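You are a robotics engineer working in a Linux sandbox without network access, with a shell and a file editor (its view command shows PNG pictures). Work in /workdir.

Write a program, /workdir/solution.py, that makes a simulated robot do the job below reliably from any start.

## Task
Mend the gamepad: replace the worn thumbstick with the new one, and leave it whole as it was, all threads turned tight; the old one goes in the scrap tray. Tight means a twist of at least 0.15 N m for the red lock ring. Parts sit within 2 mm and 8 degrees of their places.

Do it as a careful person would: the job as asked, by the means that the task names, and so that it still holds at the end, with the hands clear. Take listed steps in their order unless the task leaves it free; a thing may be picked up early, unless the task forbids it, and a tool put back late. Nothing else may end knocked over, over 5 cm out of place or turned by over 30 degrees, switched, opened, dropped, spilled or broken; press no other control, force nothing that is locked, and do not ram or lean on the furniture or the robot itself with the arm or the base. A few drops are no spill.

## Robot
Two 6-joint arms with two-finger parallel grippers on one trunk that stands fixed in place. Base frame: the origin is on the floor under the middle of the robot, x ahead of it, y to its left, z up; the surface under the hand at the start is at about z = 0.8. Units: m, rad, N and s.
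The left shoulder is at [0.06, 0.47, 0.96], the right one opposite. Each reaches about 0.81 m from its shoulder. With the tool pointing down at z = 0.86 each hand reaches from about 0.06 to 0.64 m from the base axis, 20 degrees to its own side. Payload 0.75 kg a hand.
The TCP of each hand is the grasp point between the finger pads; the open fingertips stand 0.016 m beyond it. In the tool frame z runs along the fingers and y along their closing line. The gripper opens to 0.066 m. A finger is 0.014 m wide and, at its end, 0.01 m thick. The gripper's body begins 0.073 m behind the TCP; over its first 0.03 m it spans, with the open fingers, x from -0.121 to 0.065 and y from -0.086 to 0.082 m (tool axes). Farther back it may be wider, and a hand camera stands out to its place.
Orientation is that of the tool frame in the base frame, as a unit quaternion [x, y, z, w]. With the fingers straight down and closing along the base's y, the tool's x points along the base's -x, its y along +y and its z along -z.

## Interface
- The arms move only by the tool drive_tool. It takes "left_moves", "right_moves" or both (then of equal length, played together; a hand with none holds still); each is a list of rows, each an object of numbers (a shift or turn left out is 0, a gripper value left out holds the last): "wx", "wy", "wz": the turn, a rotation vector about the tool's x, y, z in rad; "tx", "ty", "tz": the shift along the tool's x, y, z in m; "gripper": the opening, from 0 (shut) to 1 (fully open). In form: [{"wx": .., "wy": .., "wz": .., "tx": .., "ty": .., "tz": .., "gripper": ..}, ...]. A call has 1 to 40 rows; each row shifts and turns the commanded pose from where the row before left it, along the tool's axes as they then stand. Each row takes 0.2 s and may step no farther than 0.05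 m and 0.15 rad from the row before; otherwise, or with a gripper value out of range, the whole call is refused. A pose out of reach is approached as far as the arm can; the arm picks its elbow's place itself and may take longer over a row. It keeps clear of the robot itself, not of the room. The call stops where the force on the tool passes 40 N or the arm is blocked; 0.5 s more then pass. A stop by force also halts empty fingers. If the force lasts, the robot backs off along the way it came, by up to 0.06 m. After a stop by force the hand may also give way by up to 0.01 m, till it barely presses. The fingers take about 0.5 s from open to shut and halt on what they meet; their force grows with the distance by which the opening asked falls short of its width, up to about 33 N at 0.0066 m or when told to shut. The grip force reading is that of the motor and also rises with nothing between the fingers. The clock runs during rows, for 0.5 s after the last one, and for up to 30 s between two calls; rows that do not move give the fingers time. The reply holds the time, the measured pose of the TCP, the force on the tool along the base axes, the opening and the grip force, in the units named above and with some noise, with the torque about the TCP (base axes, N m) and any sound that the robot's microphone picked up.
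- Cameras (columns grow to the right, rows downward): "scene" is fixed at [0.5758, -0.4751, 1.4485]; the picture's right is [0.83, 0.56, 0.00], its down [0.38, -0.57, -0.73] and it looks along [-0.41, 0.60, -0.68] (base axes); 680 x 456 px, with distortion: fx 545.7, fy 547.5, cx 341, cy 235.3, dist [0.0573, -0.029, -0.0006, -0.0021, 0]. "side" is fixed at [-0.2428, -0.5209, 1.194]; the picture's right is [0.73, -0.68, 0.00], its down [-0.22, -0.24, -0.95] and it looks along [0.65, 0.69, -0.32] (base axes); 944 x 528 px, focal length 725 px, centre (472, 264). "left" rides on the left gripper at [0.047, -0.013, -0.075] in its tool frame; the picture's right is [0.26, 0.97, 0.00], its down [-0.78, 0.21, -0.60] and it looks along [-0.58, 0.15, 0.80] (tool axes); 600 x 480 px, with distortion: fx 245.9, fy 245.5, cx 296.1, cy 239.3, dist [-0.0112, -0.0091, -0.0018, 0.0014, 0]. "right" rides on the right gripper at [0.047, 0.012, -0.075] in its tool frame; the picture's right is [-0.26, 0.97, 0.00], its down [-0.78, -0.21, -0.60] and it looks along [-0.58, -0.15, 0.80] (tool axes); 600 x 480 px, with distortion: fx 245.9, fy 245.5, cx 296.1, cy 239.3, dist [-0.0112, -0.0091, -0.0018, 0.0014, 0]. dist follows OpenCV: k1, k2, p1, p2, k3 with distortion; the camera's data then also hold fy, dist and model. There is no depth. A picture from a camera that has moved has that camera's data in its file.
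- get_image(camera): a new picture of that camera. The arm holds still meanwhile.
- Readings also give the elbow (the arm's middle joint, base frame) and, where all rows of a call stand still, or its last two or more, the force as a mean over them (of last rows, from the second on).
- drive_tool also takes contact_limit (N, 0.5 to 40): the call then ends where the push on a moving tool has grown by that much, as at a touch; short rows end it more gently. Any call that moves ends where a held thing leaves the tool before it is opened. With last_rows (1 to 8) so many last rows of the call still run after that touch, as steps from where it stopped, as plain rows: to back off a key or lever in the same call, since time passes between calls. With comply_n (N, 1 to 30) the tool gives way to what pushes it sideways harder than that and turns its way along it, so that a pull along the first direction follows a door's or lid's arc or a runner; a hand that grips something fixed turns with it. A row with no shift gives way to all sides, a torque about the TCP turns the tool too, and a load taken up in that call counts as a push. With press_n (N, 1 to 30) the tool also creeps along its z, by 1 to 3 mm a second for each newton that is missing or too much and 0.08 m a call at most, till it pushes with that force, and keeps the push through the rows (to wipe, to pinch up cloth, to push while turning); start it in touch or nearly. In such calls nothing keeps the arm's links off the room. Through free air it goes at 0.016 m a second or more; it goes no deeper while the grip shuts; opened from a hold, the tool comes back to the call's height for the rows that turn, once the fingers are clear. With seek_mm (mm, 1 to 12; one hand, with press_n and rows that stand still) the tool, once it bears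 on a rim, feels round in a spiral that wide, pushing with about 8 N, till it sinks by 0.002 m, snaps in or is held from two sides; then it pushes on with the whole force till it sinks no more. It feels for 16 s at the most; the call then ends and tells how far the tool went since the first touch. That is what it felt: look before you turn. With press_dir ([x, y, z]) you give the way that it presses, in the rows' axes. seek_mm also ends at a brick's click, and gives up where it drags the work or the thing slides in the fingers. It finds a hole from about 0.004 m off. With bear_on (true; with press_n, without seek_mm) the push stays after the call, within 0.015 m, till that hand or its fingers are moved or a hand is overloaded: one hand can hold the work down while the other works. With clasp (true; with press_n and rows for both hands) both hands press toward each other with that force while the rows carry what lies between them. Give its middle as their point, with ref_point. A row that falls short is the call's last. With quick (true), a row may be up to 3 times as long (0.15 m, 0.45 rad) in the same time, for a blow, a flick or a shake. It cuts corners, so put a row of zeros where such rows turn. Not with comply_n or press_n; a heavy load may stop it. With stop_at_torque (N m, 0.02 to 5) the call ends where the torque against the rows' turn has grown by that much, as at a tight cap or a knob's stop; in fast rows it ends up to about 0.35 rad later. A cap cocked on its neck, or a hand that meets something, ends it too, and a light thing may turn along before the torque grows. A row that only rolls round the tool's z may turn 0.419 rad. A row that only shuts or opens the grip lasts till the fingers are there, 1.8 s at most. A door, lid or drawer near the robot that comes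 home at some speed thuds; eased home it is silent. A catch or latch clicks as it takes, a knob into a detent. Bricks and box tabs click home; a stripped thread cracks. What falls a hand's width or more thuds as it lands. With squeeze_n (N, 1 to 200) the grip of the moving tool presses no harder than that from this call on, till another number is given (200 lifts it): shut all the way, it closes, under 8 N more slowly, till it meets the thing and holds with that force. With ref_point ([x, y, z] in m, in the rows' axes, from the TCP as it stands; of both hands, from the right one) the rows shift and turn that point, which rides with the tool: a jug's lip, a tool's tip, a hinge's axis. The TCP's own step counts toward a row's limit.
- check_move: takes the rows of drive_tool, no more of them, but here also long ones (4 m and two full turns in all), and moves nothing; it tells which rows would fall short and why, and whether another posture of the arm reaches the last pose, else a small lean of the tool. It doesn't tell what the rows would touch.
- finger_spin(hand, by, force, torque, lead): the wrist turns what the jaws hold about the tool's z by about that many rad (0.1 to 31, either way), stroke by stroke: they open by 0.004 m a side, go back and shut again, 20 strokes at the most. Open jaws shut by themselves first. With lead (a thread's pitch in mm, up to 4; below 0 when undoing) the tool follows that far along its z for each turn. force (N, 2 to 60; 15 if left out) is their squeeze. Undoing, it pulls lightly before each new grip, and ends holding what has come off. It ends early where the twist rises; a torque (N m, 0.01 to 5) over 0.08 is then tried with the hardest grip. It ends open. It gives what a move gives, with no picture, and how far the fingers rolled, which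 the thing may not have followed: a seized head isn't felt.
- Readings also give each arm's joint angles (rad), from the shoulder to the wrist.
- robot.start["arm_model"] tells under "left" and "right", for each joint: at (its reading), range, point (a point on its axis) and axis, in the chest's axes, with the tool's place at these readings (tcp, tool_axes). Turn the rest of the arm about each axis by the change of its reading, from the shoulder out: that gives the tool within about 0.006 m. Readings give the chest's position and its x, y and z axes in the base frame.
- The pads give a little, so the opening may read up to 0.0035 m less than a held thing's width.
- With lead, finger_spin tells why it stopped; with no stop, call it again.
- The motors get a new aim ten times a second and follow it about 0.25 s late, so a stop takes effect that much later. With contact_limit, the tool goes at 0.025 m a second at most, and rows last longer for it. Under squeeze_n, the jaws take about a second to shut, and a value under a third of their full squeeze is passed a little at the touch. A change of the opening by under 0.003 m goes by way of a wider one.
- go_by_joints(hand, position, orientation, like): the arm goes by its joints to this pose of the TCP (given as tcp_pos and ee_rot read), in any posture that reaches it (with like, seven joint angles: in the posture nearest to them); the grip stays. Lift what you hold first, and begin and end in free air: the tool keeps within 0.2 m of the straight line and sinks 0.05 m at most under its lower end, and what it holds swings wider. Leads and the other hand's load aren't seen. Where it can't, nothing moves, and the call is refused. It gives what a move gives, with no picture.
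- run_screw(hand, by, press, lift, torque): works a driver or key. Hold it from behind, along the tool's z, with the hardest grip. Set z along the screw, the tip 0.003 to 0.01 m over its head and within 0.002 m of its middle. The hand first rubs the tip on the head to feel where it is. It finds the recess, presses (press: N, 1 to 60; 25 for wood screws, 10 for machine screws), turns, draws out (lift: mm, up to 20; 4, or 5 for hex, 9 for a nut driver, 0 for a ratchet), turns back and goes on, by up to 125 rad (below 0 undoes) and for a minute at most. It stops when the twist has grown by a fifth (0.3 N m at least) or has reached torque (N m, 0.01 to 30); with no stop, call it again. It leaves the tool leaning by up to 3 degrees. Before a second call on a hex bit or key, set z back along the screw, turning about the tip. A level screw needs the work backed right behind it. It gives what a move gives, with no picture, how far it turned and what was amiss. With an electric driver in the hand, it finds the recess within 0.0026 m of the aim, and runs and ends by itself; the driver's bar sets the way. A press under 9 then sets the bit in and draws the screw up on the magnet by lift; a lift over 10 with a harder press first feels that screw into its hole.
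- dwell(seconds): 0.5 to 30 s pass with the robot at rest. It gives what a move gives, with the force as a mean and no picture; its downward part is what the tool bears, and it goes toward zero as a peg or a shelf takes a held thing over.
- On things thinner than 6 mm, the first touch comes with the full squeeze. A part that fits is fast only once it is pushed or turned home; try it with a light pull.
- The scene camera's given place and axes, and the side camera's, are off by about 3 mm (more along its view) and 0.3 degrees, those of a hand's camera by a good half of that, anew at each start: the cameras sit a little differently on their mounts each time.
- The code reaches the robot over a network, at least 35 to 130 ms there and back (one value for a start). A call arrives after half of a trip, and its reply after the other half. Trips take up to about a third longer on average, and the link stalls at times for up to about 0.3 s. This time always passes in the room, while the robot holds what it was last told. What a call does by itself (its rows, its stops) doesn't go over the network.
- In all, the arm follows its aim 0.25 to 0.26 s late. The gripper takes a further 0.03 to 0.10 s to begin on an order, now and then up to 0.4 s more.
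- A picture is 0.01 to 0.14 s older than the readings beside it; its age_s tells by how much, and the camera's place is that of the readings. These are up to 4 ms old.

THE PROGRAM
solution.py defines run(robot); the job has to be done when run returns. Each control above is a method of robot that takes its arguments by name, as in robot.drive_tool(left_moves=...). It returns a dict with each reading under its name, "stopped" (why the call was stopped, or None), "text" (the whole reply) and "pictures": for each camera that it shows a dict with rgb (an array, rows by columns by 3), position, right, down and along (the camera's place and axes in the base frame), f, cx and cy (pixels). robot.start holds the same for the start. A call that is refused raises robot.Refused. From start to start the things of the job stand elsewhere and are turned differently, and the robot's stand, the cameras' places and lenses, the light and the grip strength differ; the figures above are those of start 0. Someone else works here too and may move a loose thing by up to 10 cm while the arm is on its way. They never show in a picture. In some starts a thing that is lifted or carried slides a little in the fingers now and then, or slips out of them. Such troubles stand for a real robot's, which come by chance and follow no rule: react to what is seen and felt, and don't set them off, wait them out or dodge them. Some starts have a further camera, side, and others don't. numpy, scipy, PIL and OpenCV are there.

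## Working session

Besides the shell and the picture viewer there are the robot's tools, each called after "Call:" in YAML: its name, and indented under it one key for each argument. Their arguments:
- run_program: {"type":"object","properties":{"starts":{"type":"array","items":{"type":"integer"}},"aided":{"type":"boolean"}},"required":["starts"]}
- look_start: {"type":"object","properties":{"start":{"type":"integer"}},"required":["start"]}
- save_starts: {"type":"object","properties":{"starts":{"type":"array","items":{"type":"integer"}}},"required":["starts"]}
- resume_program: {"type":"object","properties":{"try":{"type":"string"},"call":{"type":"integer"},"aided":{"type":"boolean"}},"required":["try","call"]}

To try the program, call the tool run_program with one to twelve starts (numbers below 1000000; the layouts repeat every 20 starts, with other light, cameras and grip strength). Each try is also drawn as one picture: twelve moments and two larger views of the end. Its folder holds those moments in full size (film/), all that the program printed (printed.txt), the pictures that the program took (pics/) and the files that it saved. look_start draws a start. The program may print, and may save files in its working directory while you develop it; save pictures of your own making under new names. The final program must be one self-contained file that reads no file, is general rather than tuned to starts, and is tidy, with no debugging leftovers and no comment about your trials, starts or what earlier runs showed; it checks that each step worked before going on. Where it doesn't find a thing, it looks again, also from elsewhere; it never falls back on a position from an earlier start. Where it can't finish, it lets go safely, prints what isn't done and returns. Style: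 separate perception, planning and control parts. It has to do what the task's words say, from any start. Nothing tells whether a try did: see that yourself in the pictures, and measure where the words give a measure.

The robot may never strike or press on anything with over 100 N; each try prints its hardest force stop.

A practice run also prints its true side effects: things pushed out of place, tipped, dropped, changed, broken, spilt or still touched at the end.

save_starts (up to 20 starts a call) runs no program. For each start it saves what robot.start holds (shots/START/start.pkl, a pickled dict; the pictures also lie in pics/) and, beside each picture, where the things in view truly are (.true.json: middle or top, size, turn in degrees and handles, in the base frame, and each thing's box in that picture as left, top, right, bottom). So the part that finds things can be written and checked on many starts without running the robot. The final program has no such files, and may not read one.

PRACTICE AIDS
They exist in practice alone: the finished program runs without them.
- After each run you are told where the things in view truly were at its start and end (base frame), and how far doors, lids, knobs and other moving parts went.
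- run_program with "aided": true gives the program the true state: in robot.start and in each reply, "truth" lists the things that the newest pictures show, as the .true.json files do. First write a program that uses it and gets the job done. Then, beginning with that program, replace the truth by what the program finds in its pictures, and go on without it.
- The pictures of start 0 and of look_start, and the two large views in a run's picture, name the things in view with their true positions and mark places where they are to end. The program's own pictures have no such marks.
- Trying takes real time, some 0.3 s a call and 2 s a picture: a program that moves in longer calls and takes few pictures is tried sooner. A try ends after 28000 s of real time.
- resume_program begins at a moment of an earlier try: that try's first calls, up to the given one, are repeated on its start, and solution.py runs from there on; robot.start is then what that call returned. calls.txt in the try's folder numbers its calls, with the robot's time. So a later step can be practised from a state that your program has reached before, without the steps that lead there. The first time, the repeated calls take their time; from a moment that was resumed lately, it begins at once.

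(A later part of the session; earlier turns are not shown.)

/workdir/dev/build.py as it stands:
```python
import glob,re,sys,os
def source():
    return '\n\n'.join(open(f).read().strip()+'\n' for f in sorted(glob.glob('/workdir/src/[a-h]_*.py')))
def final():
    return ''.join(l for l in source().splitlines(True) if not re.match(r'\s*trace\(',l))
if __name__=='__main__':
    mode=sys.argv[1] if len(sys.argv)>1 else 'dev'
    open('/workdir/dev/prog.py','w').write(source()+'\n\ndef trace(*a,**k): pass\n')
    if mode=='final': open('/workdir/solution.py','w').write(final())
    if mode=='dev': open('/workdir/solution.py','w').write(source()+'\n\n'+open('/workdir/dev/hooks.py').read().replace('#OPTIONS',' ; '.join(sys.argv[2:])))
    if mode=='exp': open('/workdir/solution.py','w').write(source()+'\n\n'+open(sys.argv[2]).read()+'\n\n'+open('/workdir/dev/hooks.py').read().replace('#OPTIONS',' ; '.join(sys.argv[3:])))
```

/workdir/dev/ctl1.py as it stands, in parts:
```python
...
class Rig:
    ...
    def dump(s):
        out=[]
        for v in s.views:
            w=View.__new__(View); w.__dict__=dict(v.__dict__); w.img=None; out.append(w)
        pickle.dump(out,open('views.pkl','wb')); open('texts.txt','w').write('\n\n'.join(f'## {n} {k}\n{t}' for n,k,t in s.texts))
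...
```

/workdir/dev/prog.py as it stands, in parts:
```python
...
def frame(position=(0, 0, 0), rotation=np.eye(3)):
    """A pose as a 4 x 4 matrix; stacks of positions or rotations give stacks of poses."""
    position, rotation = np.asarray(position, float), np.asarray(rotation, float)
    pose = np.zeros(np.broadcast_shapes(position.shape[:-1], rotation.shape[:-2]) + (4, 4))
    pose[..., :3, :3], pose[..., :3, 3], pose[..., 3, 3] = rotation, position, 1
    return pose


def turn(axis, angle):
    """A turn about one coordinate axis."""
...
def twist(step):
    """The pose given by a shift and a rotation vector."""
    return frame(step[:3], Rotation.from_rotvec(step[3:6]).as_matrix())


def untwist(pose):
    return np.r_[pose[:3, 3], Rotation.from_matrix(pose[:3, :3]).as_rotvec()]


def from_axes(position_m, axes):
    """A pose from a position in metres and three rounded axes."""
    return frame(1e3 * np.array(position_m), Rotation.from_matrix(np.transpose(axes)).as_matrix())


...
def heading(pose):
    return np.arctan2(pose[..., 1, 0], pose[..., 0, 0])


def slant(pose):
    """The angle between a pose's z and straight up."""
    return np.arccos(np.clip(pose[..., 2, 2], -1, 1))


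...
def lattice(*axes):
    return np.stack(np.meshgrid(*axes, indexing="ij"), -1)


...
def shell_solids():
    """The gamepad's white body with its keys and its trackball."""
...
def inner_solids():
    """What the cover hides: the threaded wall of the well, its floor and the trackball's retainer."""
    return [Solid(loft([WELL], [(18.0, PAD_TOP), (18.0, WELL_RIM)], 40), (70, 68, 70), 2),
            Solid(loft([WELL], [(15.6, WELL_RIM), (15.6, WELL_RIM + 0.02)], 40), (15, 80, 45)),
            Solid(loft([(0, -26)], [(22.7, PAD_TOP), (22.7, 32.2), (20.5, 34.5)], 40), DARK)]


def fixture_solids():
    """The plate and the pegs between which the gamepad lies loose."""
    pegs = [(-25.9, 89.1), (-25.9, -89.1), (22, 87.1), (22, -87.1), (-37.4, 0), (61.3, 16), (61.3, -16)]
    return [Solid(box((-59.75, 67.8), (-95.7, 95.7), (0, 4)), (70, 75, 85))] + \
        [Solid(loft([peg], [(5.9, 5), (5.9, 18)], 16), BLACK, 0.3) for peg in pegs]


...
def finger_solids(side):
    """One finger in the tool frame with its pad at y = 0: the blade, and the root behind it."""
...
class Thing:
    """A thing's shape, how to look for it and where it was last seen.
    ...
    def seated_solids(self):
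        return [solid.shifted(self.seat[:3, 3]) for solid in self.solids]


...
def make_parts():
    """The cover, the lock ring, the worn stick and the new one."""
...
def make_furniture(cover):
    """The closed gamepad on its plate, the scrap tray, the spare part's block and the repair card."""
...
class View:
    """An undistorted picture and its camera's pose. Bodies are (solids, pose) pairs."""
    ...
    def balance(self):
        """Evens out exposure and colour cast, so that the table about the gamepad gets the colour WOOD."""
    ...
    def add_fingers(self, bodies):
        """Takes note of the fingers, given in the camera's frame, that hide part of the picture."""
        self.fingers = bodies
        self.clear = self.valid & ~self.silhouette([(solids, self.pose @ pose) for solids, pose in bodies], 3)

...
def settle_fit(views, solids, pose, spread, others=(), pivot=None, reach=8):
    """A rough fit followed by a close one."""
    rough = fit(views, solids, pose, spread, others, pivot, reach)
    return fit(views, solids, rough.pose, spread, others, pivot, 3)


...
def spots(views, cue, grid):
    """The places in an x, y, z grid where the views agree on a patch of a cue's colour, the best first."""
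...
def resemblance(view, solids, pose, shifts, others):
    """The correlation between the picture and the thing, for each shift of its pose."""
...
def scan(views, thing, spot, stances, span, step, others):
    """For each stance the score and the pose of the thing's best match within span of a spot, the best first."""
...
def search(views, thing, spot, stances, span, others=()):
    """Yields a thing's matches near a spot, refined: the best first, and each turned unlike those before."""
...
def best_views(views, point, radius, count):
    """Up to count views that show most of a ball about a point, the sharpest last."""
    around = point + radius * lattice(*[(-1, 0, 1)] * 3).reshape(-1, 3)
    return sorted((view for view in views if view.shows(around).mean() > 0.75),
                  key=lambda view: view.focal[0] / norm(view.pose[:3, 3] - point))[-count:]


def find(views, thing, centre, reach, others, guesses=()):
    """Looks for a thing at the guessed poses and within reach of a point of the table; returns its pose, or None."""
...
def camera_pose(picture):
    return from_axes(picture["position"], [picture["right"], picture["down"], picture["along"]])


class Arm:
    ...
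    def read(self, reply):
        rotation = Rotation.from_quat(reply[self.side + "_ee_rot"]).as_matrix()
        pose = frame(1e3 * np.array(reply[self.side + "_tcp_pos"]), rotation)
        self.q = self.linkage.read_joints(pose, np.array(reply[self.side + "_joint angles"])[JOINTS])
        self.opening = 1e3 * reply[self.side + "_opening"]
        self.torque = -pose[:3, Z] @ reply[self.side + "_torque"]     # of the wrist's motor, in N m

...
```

```bash
cd /workdir; cat src/e_control.py
```

```text
# ======================================================================================
# Control
# ======================================================================================

JOINT_STIFFNESS = 1e3 * np.array([43, 265, 227, 10.4, 37, 10.4])    # N mm / rad
LEADS = 1e-3 * np.array([[-3, -28.5, -15.5, -2.5, -1.5, -2.5],      # how far the aim leads a joint that moves backward
                         [3, -1.5, 1.5, 2.5, 6.5, 2.5]])            # and one that moves forward
FINE_JOINTS = np.array([1, 1, 0.04, 0.3, 1, 0])      # their shares in small moves; the elbow is too jerky
ROLL = np.eye(6)[5]
SQUEEZE = 30.0
BLADES = {side: finger_solids(side) for side in (1, -1)}
OTHER_HAND = shut_hand_solids()


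def as_rows(poses):
    """Rows for drive_tool that lead through the poses, each short enough to be accepted."""
    rows = []
    for here, there in zip(poses, poses[1:]):
        step = untwist(inv(here) @ there)
        count = int(max(norm(step[:3]) / 48, norm(step[3:]) / 0.147)) + 1
        for k in range(count):
            part = untwist(inv(twist(step * k / count)) @ twist(step * (k + 1) / count))
            rows.append(dict(zip(("tx", "ty", "tz", "wx", "wy", "wz"), map(float, part * np.repeat([1e-3, 1], 3)))))
    return rows


def camera_pose(picture):
    return from_axes(picture["position"], [picture["right"], picture["down"], picture["along"]])


class Arm:
    """Moves one arm in the world frame, making up for its soft and sticky joints."""

    def __init__(self, rig, side):
        start = rig.robot.start
        self.rig, self.side, self.linkage = rig, side, Linkage(start, side)
        self.outward = 1 if side == "left" else -1          # the arm's own side, along y
        self.read(start)
        self.command, self.in_step = self.q, False          # the joints' aim, and whether it is known exactly
        self.leads = LEADS.copy()
        self.thing, self.held = None, np.eye(4)             # what the hand carries, and its pose in the hand
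        self.width = 0.0                                    # the opening at which it was gripped
        self.gains = 1.0                                    # its camera's white balance
        self.mount = self.fit_mount(start["pictures"][side])

    # ---- readings and pictures

    def read(self, reply):
        rotation = Rotation.from_quat(reply[self.side + "_ee_rot"]).as_matrix()
        pose = frame(1e3 * np.array(reply[self.side + "_tcp_pos"]), rotation)
        self.q = self.linkage.read_joints(pose, np.array(reply[self.side + "_joint angles"])[JOINTS])
        self.opening = 1e3 * reply[self.side + "_opening"]
        self.torque = -pose[:3, Z] @ reply[self.side + "_torque"]     # of the wrist's motor, in N m

    @property
    def pose(self):
        return self.linkage.pose(self.q)

    @property
    def wrist(self):
        return self.linkage.sense * self.q[5]

    def wrist_at(self, pose):
        return self.linkage.sense * self.linkage.solve(pose)[..., 5]

    @property
    def slipped(self):
        """Whether the fingers have shut past the thing that they should hold."""
        return self.thing is not None and self.opening < self.width - 5

    def fingers(self):
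        return [(solids, frame((0, side * self.opening / 2, 0))) for side, solids in BLADES.items()]

    def fit_mount(self, picture):
        """The camera's true place on the hand, found from the outlines of the fingers."""
        given = inv(self.linkage.read_pose(self.q)) @ camera_pose(picture)
        blades = [solid.shifted(pose[:3, 3]) for solids, pose in self.fingers() for solid in solids]
        found = fit([View(picture, given)], blades, np.eye(4), (2, 2, 2, 0.003, 0.003, 0.003), pivot=given, reach=12)
        return inv(found.pose) @ given

    def photograph(self):
        picture = self.rig.robot.get_image(camera=self.side)["pictures"][self.side]
        view = View(picture, self.pose @ self.mount, self.gains)
        other = self.rig.other(self)
        view.add_fingers([(solids, inv(self.mount) @ pose) for solids, pose in self.fingers()]
                         + [(OTHER_HAND, inv(view.pose) @ other.pose)] * (other.opening < 5))
        trace("view", view, self)
        return view

    # ---- motion

    def play(self, rows, **options):
        try:
            reply = self.rig.robot.drive_tool(**{self.side + "_moves": rows}, **options)
        except self.rig.robot.Refused as reason:
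            raise Trouble(f"a move was refused: {reason}")
        self.rig.take_in(reply)
        reason = reply["stopped"] or next((line for line in reply["text"].splitlines() if "out of reach" in line), None)
        if reason:
            self.command, self.in_step = self.rolled(1e3 * self.torque / JOINT_STIFFNESS[5]) + self.leads.mean(0), False
            trace("move", self, 0, reason, self.q)
            raise Stopped(reason)

    def get_in_step(self):
        """Sets the aim outright to where the arm is; rows only shift it."""
        command = self.q + self.leads.mean(0)
        pose = self.linkage.read_pose(command)
        with suppress(self.rig.robot.Refused):
            self.rig.take_in(self.rig.robot.go_by_joints(
                hand=self.side, position=(pose[:3, 3] / 1e3).tolist(), like=np.insert(command, 2, 0).tolist(),
                orientation=Rotation.from_matrix(pose[:3, :3]).as_quat().tolist()))
            trace("note", "in step", self.side, 1e3 * (command - self.command), 1e3 * (command - self.q))
            self.command, self.in_step = command, True

    def follow(self, path, force=None, **options):
        """Leads the joints along a path, running ahead of them by what their friction takes.

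        In free air the aim comes to rest at the end. With a force (N, upward) it keeps pushing.
        """
        path = np.array(path)
        if force:
            ramp = np.linspace(0, 1, len(path) + 1)[1:, None] ** 2
            path += ramp * force * self.linkage.jacobian(path[-1])[Z] / JOINT_STIFFNESS
        middle, half = self.leads.mean(0), np.ptp(self.leads, axis=0) / 2
        commands, way = [self.command], np.zeros(6)
        for q, step in zip(path, np.diff(path, axis=0, prepend=[self.q])):
            way = np.clip(way + step / 2e-3, -1, 1)
            commands.append(q + middle + half * way)
        if force is None:
            commands += [commands[-1], path[-1] + middle]
        rows = as_rows(self.linkage.read_pose(np.array(commands)))
        for first in range(0, len(rows), 40):
            self.play(rows[first:first + 40], **options)
            trace("move", self, force, "", path[-1])
        self.command = commands[-1]
        if force is None:
            self.leads += 0.4 * np.clip(path[-1] - self.q, -4e-3, 4e-3) * np.array([way < -0.6, way > 0.6])
            self.leads = np.clip(np.sort(self.leads, 0), LEADS - 0.015, LEADS + 0.015)

    def line(self, pose, force=None, pace=12.0):
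        """Moves straight to a pose, by pace mm a row."""
        here = self.pose
        step = untwist(inv(here) @ pose)
        count = int(max(norm(step[:3]) / pace, norm(step[3:]) / 0.12)) + 1
        path = self.linkage.solve(np.array([here @ twist(step * (k + 1) / count) for k in range(count)]))
        self.follow(np.unwrap(np.vstack([self.q, path]), axis=0)[1:], force)

    @property
    def tip(self):
        """The point that is aimed with: the foot of what the hand carries, or else its fingertips."""
        return self.held[:3, 3] if self.thing else FINGERTIP

    def miss(self, pose):
        """The way from the tip to where a pose of the tool puts it."""
        return place(pose, self.tip) - place(self.pose, self.tip)

    def slopes(self):
        """How the tip moves with each joint."""
        links = self.linkage.true_links(self.q)
        return np.cross(self.linkage.axes(links), place(links[6], self.tip) - links[:6, :3, 3])

    @property
    def arc(self):
        """The tip's way per millimetre of rise by the shoulder alone, which is surer than a plumb line."""
        return self.slopes()[1] / self.slopes()[1, Z]

    def aside(self, pose):
        """The miss that is left once the shoulder has made up the height."""
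        return self.miss(pose) - self.arc * self.miss(pose)[Z]

    def nudge(self, shift, spin=0.0, force=None):
        """Shifts the tip by a few millimetres, at the cost of a slight tilt, and turns the wrist."""
        slopes = self.slopes()
        shares, step = slopes * FINE_JOINTS[:, None], spin * self.linkage.sense * ROLL
        step = step + shares @ np.linalg.solve(slopes.T @ shares + 300 * np.eye(3), shift - step @ slopes)
        self.follow([self.q + step], force)

    def settle(self, pose, within=0.6, pace=12.0):
        """Moves straight to a pose in free air and corrects until the tool is there; height counts less."""
        for _ in range(7):
            miss, (*tilt, spin) = self.miss(pose), untwist(inv(self.pose) @ pose)[3:]
            if abs(miss[Z]) < within + 0.6:
                miss = self.aside(pose)
            if norm(miss) > 4.5 or norm(tilt) > 0.035 or abs(spin) > 0.1:
                self.line(pose, pace=pace)
                if norm(self.miss(pose)) > 18:
                    self.relax()
                    raise Awkward(f"something blocks the {self.side} hand")
            elif norm(miss) > within or abs(spin) > within / 30:
                self.nudge(miss, spin)
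            else:
                break

    def steer(self, pose, way=-1, by_shoulder=False):
        """Feels its way down (or up, with way 1) to a pose in short steps; tells whether it got there."""
        stalls, patience = 0, 6 + abs(self.miss(pose)[Z]) / 4
        while way * self.miss(pose)[Z] > 0.8 and stalls < 4 and patience > 0:
            miss = self.miss(pose)
            step = np.clip(miss, -2.5, 2.5)
            self.nudge(self.arc * step[Z] if by_shoulder else step, force=way * stalls)
            stalls = stalls + 1 if way * (miss[Z] - self.miss(pose)[Z]) < 0.6 else 0
            patience -= stalls > 0
        arrived = way * self.miss(pose)[Z] <= 0.8
        self.relax()
        return arrived

    def relax(self):
        """Takes the aim back to where the arm is, so that it neither pushes nor creeps."""
        self.follow([self.q], force=0)

    def press(self, pose, force):
        """Comes down on something at a pose and raises the push step by step; ends early at a sound."""
        self.settle(raised(pose, 5), 0.8)
        heard = self.rig.heard
        self.steer(raised(pose, -1))
        for push in np.r_[np.arange(4, force, 4), force, force]:
            if self.rig.heard == heard:
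                self.line(raised(pose, -self.miss(pose)[Z]), force=-push)

    def rolled(self, angle):
        """The joints with the wrist turned on; a positive angle is clockwise, seen from the wrist."""
        return self.q + angle * self.linkage.sense * ROLL

    def roll(self, angle, force=None, **options):
        self.follow(self.rolled(np.linspace(0, angle, int(abs(angle) / 0.14) + 2)[1:, None]), force, **options)

    def rolls_freely(self, angle, force):
        """Turns the wrist, but stops where the twist rises; tells whether it went all the way."""
        try:
            self.roll(angle, force, stop_at_torque=0.12)
        except Stopped as reason:
            if "torque" in str(reason):
                return False
            raise
        return True

    def wring(self, wanted):
        """Turns on in small steps until the torque is over the wanted one twice running; tells whether it was."""
        for aim in self.wrist + 0.018 * np.arange(1, 31):
            before = self.torque
            self.follow([self.rolled(aim - self.wrist)], force=-2)
            trace("note", "twist", self.torque, (aim - self.wrist) * JOINT_STIFFNESS[5] / 1e3)
            if min(before, self.torque) > wanted:
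                return True
        return False

    def set_opening(self, width):
        if width == 0 or abs(min(width, FULL_OPENING) - self.opening) > 1.5:
            self.play([{"gripper": float(np.clip(width / FULL_OPENING, 0, 1))}, {"tz": 0.0}], squeeze_n=SQUEEZE)
            trace("move", self, 0, "", self.q)

    def grip(self, thing, width):
        self.set_opening(0)
        if abs(self.opening - width + 1) > 4:
            raise Trouble(f"the fingers shut to {self.opening:.0f} mm on the {thing.name}, not to {width:.0f}")
        self.thing, self.held, self.width = thing, inv(self.pose) @ thing.pose, min(self.opening, width - 1)

    def release(self, spare=SPARE):
        self.relax()
        if self.thing:
            self.thing.pose, self.thing = self.pose @ self.held, None
        self.set_opening(self.opening + spare)

    # ---- clearance and travel

    def gaps(self, q, opening, load=np.zeros((0, 3)), alone=False):
        """How near postures come to things on the table or, unless alone, to the other arm, and to the table itself.

        The farther a point of the hand is from the fingertips, the more room it is allowed.
        """
        hand, other = hand_points(opening), self.rig.other(self)
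        points = self.linkage.surface(q, np.vstack([load, hand]))
        allowance = np.full(points.shape[-2], 10.0)
        allowance[:len(load) + len(hand)] = np.r_[np.zeros(len(load)), np.clip((FINGERTIP[2] - hand[:, 2]) / 6, 0, 10)]
        apart = self.rig.room.distance(points)
        if not alone:
            taken = cKDTree(other.linkage.surface(other.q, hand_points(other.opening)))
            apart = np.minimum(apart, taken.query(points, distance_upper_bound=45)[0] - 4)
        return (apart - allowance).min(-1), (points[..., 2] - allowance).min(-1)

    def clearance(self, q, alone=False):
        """The room left on a way with the load; the table counts as if low things stood all over it."""
        load = place(self.held, self.thing.bulk) if self.thing else np.zeros((0, 3))
        gap, height = self.gaps(q, self.opening, load, alone)
        return min(gap.min(), height.min() - 30)

    def effort(self, poses, least_bend=LEAST_BEND):
        """Costs of poses for their lean and the arm's posture; infinite where they can't be reached from above."""
        costs, upright = np.full(poses.shape[:-2], np.inf), lean_of(poses) < 80 * DEG
        poses = poses[upright]
        strain = np.maximum(self.linkage.strain(poses, least_bend), self.linkage.strain(raised(poses, 45)))
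        costs[upright] = strain + 0.6 * lean_of(poses) ** 2
        return costs

    def detour(self, poses, start):
        """Costs of poses for how far the joints have to turn from another."""
        return 0.05 * abs(self.linkage.solve(poses) - self.linkage.solve(start)).max(-1)

    def tightness(self, poses, opening, least, alone):
        """Costs of poses for a lack of room; infinite where it is under the least by more than the rig's leeway."""
        gap, height = self.gaps(self.linkage.solve(poses), opening, alone=alone)
        short = np.maximum(0, np.maximum(least - gap, -height))
        return np.where(short <= self.rig.leeway, np.maximum(0, least + 10 - gap) / 8 + 2 * short, np.inf)

    def rating(self, poses, opening, least, least_bend=LEAST_BEND, ceiling=np.inf):
        """Costs of poses for an arm that works alone; those over a ceiling are not worked out in full."""
        costs = self.effort(poses, least_bend)
        open_ = np.flatnonzero(costs < ceiling)
        for first in range(0, len(open_), 200):
            chunk = open_[first:first + 200]
            costs[chunk] += self.tightness(poses[chunk], opening, least, alone=True)
        return costs

    def cheapest(self, poses, costs, start, opening, least, least_bend=LEAST_BEND, alone=False):
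        """The cost and the number of the best pose that is within reach and clear."""
        costs = costs + self.effort(poses, least_bend)
        order, best = np.argsort(costs), (np.inf, None)
        for chunk in np.array_split(order, len(order) // 60 + 1):
            if costs[chunk[0]] >= best[0]:
                break
            some = poses[chunk]
            totals = costs[chunk] + self.detour(some, start) + self.tightness(some, opening, least, alone)
            best = min(best, (totals.min(), chunk[totals.argmin()]), key=lambda item: item[0])
        return best

    def choose(self, poses, costs, opening, least=0.0):
        number = self.cheapest(poses, costs, self.pose, opening, least)[1]
        if number is None:
            raise Awkward(f"the {self.side} arm has no clear way to the place")
        return number

    def above(self, pose, least=30):
        """The lowest pose straight over a given one from which the arm can travel."""
        for height in np.arange(least, least + 61, 6.0):
            if self.clearance(self.linkage.solve(raised(pose, height))) > 18:
                break
        return raised(pose, height)

    def rise(self):
        """Goes straight up into free air."""
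        goal = self.above(self.pose, 0)
        for _ in range(3):
            if self.miss(goal)[Z] > 4:
                self.line(goal)

    def travel(self, pose):
        """Goes to a pose through free air by the joints, in an arc as high as it needs to be."""
        if self.clearance(self.q, alone=True) < 0:
            self.rise()
        if not self.in_step:
            self.get_in_step()
        goal, routes = self.linkage.solve(pose), []
        pace = 20 if self.thing else 35
        count = int(max(abs(goal - self.q).max() / 0.125, norm(pose[:3, 3] - self.pose[:3, 3]) / pace)) + 2
        share = np.linspace(0, 1, 3 * count + 1)[1:, None]      # the way is checked in three places for each row
        wanted = min(20, self.clearance(self.q), self.clearance(goal)) - 3
        for arc in (0, 0.03, 0.06, 0.1, 0.2, 0.35, 0.5):
            even = share if arc == 0 else (1 - np.cos(np.pi * share)) / 2
            path = self.q + even * (goal - self.q) - arc * np.sin(np.pi * share) * np.eye(6)[1]
            routes.append((self.clearance(path), path[2::3]))
            if routes[-1][0] >= wanted:
                break
        self.follow(max(routes, key=lambda route: route[0])[1])

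    @property
    def resting(self):
        return self.linkage.base @ frame(self.linkage.root[:3, 3] * (1, 0.85, 1) + (180, 0, 90)) @ DOWN

    @property
    def parked(self):
        return norm(self.miss(self.resting)) < 60

    def park(self):
        if not self.parked:
            self.travel(self.resting)


class Rig:
    """Both arms, the room they work in, and what the microphone has picked up."""

    def __init__(self, robot):
        self.robot, self.room, self.heard = robot, Room(), ""
        self.leeway = 0.0         # how much of its safety margins a plan may give up
        self.left, self.right = self.arms = Arm(self, "left"), Arm(self, "right")

    def other(self, arm):
        return self.right if arm is self.left else self.left

    def holder(self, thing):
        return next((arm for arm in self.arms if arm.thing is thing), None)

    def take_in(self, reply):
        for arm in self.arms:
            arm.read(reply)
        self.heard += str(reply.get("heard") or "")

    @property
    def latched(self):
        """Whether the last sound of a catch was that of it snapping home."""
        return self.heard.rfind("snap") > self.heard.rfind("pop")
```

```bash
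cd /workdir/dev; python build.py lib; cat > r1.py <<'E'
import json,sys,glob,cv2,numpy as np,pickle,time
import prog as P
from prog import *
np.set_printoptions(precision=2,suppress=True,linewidth=150)
def load(run,n):
    f=glob.glob(f'/workdir/runs/{run}/pics/{n:03d}_*.png')[0]
    d=json.load(open(f[:-4]+'.json')); d['rgb']=cv2.imread(f)[...,::-1].copy(); return d
cover,ring,worn,new=make_parts(); pad,tray,block,card=make_furniture(cover)
pad.solids=shell_solids()+inner_solids()+ring.seated_solids()+new.seated_solids()
base=frame((-413,-145,-800))
views=[]
for n in (662,664,666):
    d=load('050_start296',n); v=View(d,base@camera_pose(d))
    whole=pad.solids+fixture_solids()[:1]
    pose=next(search([v],Thing('g',whole,pad.cue),np.zeros(3),turn(Z,np.array([-.12,0,.12])),(48,48,0)))[1]
    f=settle_fit([v],whole,pose,(15,15,15,.1,.1,.1),reach=10)
    print(n,f.quality,untwist(f.pose))
    v.pose=inv(f.pose)@v.pose; v.balance()
    mount=from_axes(np.array([.047,-.013,-.075]),[[.26,.97,0],[-.78,.21,-.6],[-.58,.15,.8]])
    v.add_fingers([(finger_solids(s),inv(mount)@frame((0,s*33,0))) for s in (1,-1)])
    views.append(v)
pickle.dump(views,open('v296.pkl','wb'))
others=[(fixture_solids(),np.eye(4)),(pad.solids,np.eye(4))]
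cue=cover.cue; centre=np.array([-19,140,0.]); reach=140
wide=reach+3*cue.radius
grid=lattice(*[np.arange(c-wide,c+wide,cue.radius/4) for c in centre[:2]],cue.levels)
print(spots(views,cue,grid)[:12])
P.trace=lambda *a:print([np.round(x,2) if isinstance(x,float) else (x[:3,3].round(0),round(np.degrees(heading(x))),round(np.degrees(slant(x)))) if isinstance(x,np.ndarray) and x.ndim==2 else x for x in a])
print(find(views,cover,centre,reach,others))
E
OMP_NUM_THREADS=1 python r1.py
```

```text
662 0.47095993 [20.61 -7.29  8.82 -0.03  0.01  0.09]
664 0.13185711 [22.84 -2.23 -2.99  0.08 -0.12  0.48]
666 0.5628173 [ 5.68 -5.46 -0.4  -0.    0.02  0.05]
[[  -9.5  110.5   29. ]
 [-237.   253.5   29. ]
 [ 198.5  318.5   29. ]
 [ 192.   357.5   11. ]
 [ -42.   -39.    11. ]
 [ -48.5   13.    11. ]
 [-237.   149.5   29. ]
 [-191.5   84.5   29. ]
 [ 192.   227.5   29. ]
 [ 120.5  136.5   11. ]
 [ -81.   325.    11. ]
 [  62.   -19.5   11. ]]
['note', 'find', 'cover', np.float32(0.64902675), np.float32(0.0958859), (array([ -8., 106.,  18.]), 0, 24), 693]
['note', 'find', 'cover', np.float32(0.5962355), np.float32(0.19344987), (array([ -4., 108.,  13.]), -162, 25), 688]
['note', 'find', 'cover', np.float32(0.63753784), np.float32(0.10012157), (array([ -7., 106.,  19.]), -176, 20), 705]
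['note', 'find', 'cover', np.float32(0.5683918), np.float32(0.16368058), (array([ -5., 115.,  10.]), 8, 33), 450]
['note', 'find', 'cover', np.float32(0.5477911), np.float32(0.12370454), (array([ -9., 109.,  14.]), 90, 12), 710]
['note', 'find', 'cover', np.float32(0.53096443), np.float32(0.13904944), (array([-17., 114.,  15.]), -70, 30), 599]
['note', 'find', 'cover', np.float32(0.5334526), np.float32(0.1282213), (array([ -2., 116.,  13.]), -6, 27), 482]
['note', 'find', 'cover', np.float32(0.5930461), np.float32(0.18008395), (array([ -1., 109.,  14.]), 27, 26), 689]
['note', 'find', 'cover', np.float32(0.51147014), np.float32(0.13627654), (array([ -9., 112.,  18.]), -74, 26), 639]
['note', 'find', 'cover', np.float32(0.62505144), np.float32(0.20053355), (array([-39.,  22.,  38.]), 179, 68), 69]
['note', 'find', 'cover', np.float32(0.62720126), np.float32(0.075859636), (array([-46.,  27.,  10.]), 133, 29), 114]
['note', 'find', 'cover', np.float32(0.62834656), np.float32(0.032576058), (array([-47.,   6.,  -3.]), 30, 5), 114]
['note', 'find', 'cover', np.float32(0.48660207), np.float32(0.112168565), (array([-49.,  39.,  19.]), -79, 57), 90]
['note', 'find', 'cover', np.float32(0.6076672), np.float32(0.05940594), (array([-48.,  21.,  -4.]), 111, 4), 101]
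['note', 'find', 'cover', np.float32(0.5067984), np.float32(0.08690327), (array([-38.,  36.,  47.]), -32, 24), 106]
['note', 'find', 'cover', np.float32(0.5295282), np.float32(0.08215719), (array([-43.,  15.,  11.]), 106, 31), 130]
['note', 'find', 'cover', np.float32(0.5649934), np.float32(0.100775816), (array([-53.,  29.,  21.]), 131, 30), 151]
['note', 'find', 'cover', np.float32(0.6418181), np.float32(0.09984269), (array([-46.,  36.,  11.]), -131, 28), 109]
['note', 'find', 'cover', np.float32(0.6075573), np.float32(0.36232388), (array([101., 128.,  18.]), -144, 29), 196]
['note', 'find', 'cover', np.float32(0.5487804), np.float32(0.27891493), (array([101., 138.,  33.]), 19, 11), 144]
['note', 'find', 'cover', np.float32(0.5753112), np.float32(0.18833612), (array([ 88., 142.,  45.]), -146, 22), 186]
['note', 'find', 'cover', np.float32(0.53186816), np.float32(0.23133838), (array([ 97., 147.,  49.]), -175, 33), 181]
['note', 'find', 'cover', np.float32(0.53863215), np.float32(0.27742997), (array([108., 129.,  20.]), -156, 10), 183]
['note', 'find', 'cover', np.float32(0.55058414), np.float32(0.32352674), (array([108., 140.,  40.]), 139, 16), 139]
['note', 'find', 'cover', np.float32(0.49275744), np.float32(0.27437615), (array([ 97., 130.,  55.]), 67, 27), 117]
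['note', 'find', 'cover', np.float32(0.4995255), np.float32(0.25872335), (array([110., 141.,  24.]), -9, 37), 102]
['note', 'find', 'cover', np.float32(0.486283), np.float32(0.33815718), (array([128., 131.,  31.]), 159, 53), 195]
None
```

```bash
cd /workdir/dev; python - <<'E'
s=open('r1.py').read()
s=s.replace("""    f=settle_fit([v],whole,pose,(15,15,15,.1,.1,.1),reach=10)
""","""    f=settle_fit([v],whole,pose,(15,15,15,.1,.1,.1),reach=10)
    rng=np.random.default_rng(0)
    for k in range(25):
        g=settle_fit([v],whole,twist(np.array([18,-7,5,-.02,.01,.07])*rng.uniform(0,1.2)+rng.normal(size=6)*[6,6,6,.02,.02,.02]),(15,15,15,.1,.1,.1),reach=10)
        if g.quality>f.quality: f=g
""").replace("for n in (662,664,666):","for n in (662,664,666,668,670,673,675):").replace("print(spots(views,cue,grid)[:12])","views=views[:3]\nprint(spots(views,cue,grid)[:12])")
open('r1.py','w').write(s)
E
OMP_NUM_THREADS=1 python r1.py | sed 's/np.float32//g' | head -36
```

```text
662 0.47745022 [20.61 -7.26  8.82 -0.03  0.01  0.09]
664 0.4580112 [ 6.21 -8.65  4.48 -0.04  0.02  0.08]
666 0.6812908 [ 6.41 -7.61  2.36 -0.06  0.01  0.06]
668 0.6778861 [ 11.07 -13.47   9.42  -0.05   0.02   0.08]
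670 0.74610835 [ -1.33 -15.71  -3.45  -0.04  -0.01   0.06]
673 0.8108938 [ 12.37 -15.34   7.98  -0.03   0.     0.06]
675 0.7650123 [ -4.66 -10.15  -3.    -0.05   0.01   0.05]
[[ -22.5  104.    29. ]
 [ 198.5  357.5   11. ]
 [ -42.   -39.    11. ]
 [-237.   292.5   11. ]
 [-198.    91.    29. ]
 [ 114.   156.    29. ]
 [  55.5   13.    29. ]
 [ -81.   357.5   11. ]
 [ 198.5  162.5   11. ]]
['note', 'find', 'cover', (0.66110134), (0.19051526), (array([-22., 112.,  18.]), -107, 41), 595]
['note', 'find', 'cover', (0.61835665), (0.10401484), (array([-23., 102.,  23.]), 168, 12), 749]
['note', 'find', 'cover', (0.6246485), (0.23235482), (array([-24., 108.,   5.]), 63, 15), 609]
['note', 'find', 'cover', (0.637242), (0.18341471), (array([-21., 112.,  15.]), -108, 35), 616]
['note', 'find', 'cover', (0.62703705), (0.1353412), (array([-20., 105.,  15.]), -82, 15), 702]
['note', 'find', 'cover', (0.62245774), (0.11033818), (array([-24., 107.,  21.]), 11, 8), 554]
['note', 'find', 'cover', (0.61096865), (0.16586244), (array([-22., 106.,  12.]), 123, 7), 670]
['note', 'find', 'cover', (0.6428817), (0.38023162), (array([-14., 103.,   4.]), -45, 4), 536]
['note', 'find', 'cover', (0.5841253), (0.13775456), (array([-21., 108.,  20.]), -34, 32), 534]
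['note', 'find', 'cover', (0.7102282), (0.09668899), (array([52., 12., 12.]), 109, 17), 156]
['note', 'find', 'cover', (0.644575), (0.14149195), (array([50., 12., 37.]), -138, 20), 250]
['note', 'find', 'cover', (0.6602548), (0.0930594), (array([53.,  7., 18.]), 59, 20), 133]
['note', 'find', 'cover', (0.64431787), (0.05075998), (array([58., 15., 18.]), -70, 32), 158]
['note', 'find', 'cover', (0.604934), (0.19030721), (array([56., -1., 13.]), -154, 28), 145]
['note', 'find', 'cover', (0.5639858), (0.13226116), (array([60., 21., 18.]), -147, 33), 152]
['note', 'find', 'cover', (0.53366023), (0.1678245), (array([62., 10., 19.]), 141, 47), 194]
['note', 'find', 'cover', (0.53383464), (0.0898676), (array([53.,  9., 16.]), 108, 35), 172]
['note', 'find', 'cover', (0.61519766), (0.15262036), (array([56., 19., 15.]), 133, 20), 171]
None
```

```bash
cd /workdir/dev; cat > r2.py <<'E'
import pickle,time,numpy as np
import prog as P
from prog import *
np.set_printoptions(precision=2,suppress=True,linewidth=150)
allv=pickle.load(open('v296.pkl','rb'))
cover,ring,worn,new=make_parts(); pad,tray,block,card=make_furniture(cover)
pad.solids=shell_solids()+inner_solids()+ring.seated_solids()+new.seated_solids()
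others=[(fixture_solids(),np.eye(4)),(pad.solids,np.eye(4))]
d=lambda x:(x[:3,3].round(0).tolist(),round(np.degrees(heading(x))),round(np.degrees(slant(x))))
true=frame((-19,123,0.5))@turn(Z,np.pi/2)
for views in (allv[:3],allv[3:],allv):
    f=settle_fit(views,cover.solids,true,(4,4,3,.15,.15,.3),others,true,9); print('true fit',f.quality,d(f.pose),[round(float(resemblance(v,cover.solids,f.pose,np.zeros((1,3)),others)[0]),2) for v in views])
    spot=np.array([-22.5,104,29.])
    sh=best_views(views,spot,26,6); print(len(sh))
    for o in (others,()):
        r=scan(sh,cover,spot,cover.cue.stances,cover.cue.span,9,o)
        print([(round(float(s),2),d(p)) for s,p in r[:4]])
        print('  upright',[(i,round(float(s),2),d(p)) for i,(s,p) in enumerate(r) if slant(p)<.01 and abs(np.degrees(heading(p))-90)<20])
E
OMP_NUM_THREADS=1 python r2.py
```

```text
true fit 0.6201848 ([-20.0, 123.0, -1.0], 90, 1) [0.48, 0.8, 0.77]
3
[(0.62, ([-25.0, 110.0, 23.0], -135, 55)), (0.62, ([-22.0, 104.0, 18.0], 165, 0)), (0.62, ([-22.0, 104.0, 18.0], 60, 0)), (0.61, ([-20.0, 109.0, 20.0], -113, 30))]
  upright [(16, 0.57, ([-22.0, 104.0, 18.0], 75, 0)), (18, 0.56, ([-22.0, 104.0, 18.0], 90, 0)), (22, 0.55, ([-22.0, 104.0, 18.0], 105, 0))]
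[(0.48, ([-22.0, 122.0, 0.0], 90, 0)), (0.47, ([-4.0, 104.0, 32.0], -90, 55)), (0.45, ([-22.0, 113.0, 18.0], 75, 0)), (0.43, ([-18.0, 113.0, 19.0], -90, 25))]
  upright [(0, 0.48, ([-22.0, 122.0, 0.0], 90, 0)), (2, 0.45, ([-22.0, 113.0, 18.0], 75, 0)), (5, 0.42, ([-22.0, 122.0, 0.0], 105, 0))]
true fit 0.5664094 ([-21.0, 123.0, -1.0], 89, 2) [0.74, 0.79, 0.47, 0.77]
4
[(0.65, ([-22.0, 104.0, 18.0], 15, 0)), (0.63, ([-22.0, 104.0, 18.0], 30, 0)), (0.62, ([-22.0, 104.0, 18.0], 60, 0)), (0.62, ([-19.0, 108.0, 20.0], -135, 30))]
  upright [(9, 0.61, ([-14.0, 104.0, 18.0], 75, 0)), (11, 0.6, ([-22.0, 104.0, 18.0], 90, 0)), (23, 0.55, ([-22.0, 104.0, 18.0], 105, 0))]
[(0.5, ([-14.0, 122.0, 0.0], 90, 0)), (0.45, ([-14.0, 108.0, 11.0], 90, 30)), (0.45, ([-18.0, 111.0, 19.0], -113, 25)), (0.45, ([-14.0, 122.0, 0.0], 105, 0))]
  upright [(0, 0.5, ([-14.0, 122.0, 0.0], 90, 0)), (3, 0.45, ([-14.0, 122.0, 0.0], 105, 0)), (6, 0.43, ([-14.0, 122.0, 0.0], 75, 0))]
true fit 0.5784503 ([-20.0, 123.0, -1.0], 89, 1) [0.47, 0.82, 0.8, 0.76, 0.8, 0.5, 0.76]
6
[(0.63, ([-22.0, 104.0, 18.0], 15, 0)), (0.62, ([-22.0, 104.0, 18.0], 165, 0)), (0.62, ([-22.0, 104.0, 18.0], 30, 0)), (0.62, ([-22.0, 104.0, 18.0], 0, 0))]
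  upright [(16, 0.57, ([-14.0, 104.0, 18.0], 75, 0)), (19, 0.56, ([-22.0, 104.0, 18.0], 90, 0)), (26, 0.54, ([-22.0, 104.0, 18.0], 105, 0))]
[(0.44, ([-14.0, 122.0, 0.0], 90, 0)), (0.41, ([-14.0, 122.0, 0.0], 105, 0)), (0.41, ([-14.0, 108.0, 11.0], 90, 30)), (0.41, ([-14.0, 104.0, 32.0], -90, 55))]
  upright [(0, 0.44, ([-14.0, 122.0, 0.0], 90, 0)), (1, 0.41, ([-14.0, 122.0, 0.0], 105, 0)), (4, 0.41, ([-22.0, 113.0, 18.0], 75, 0))]
```

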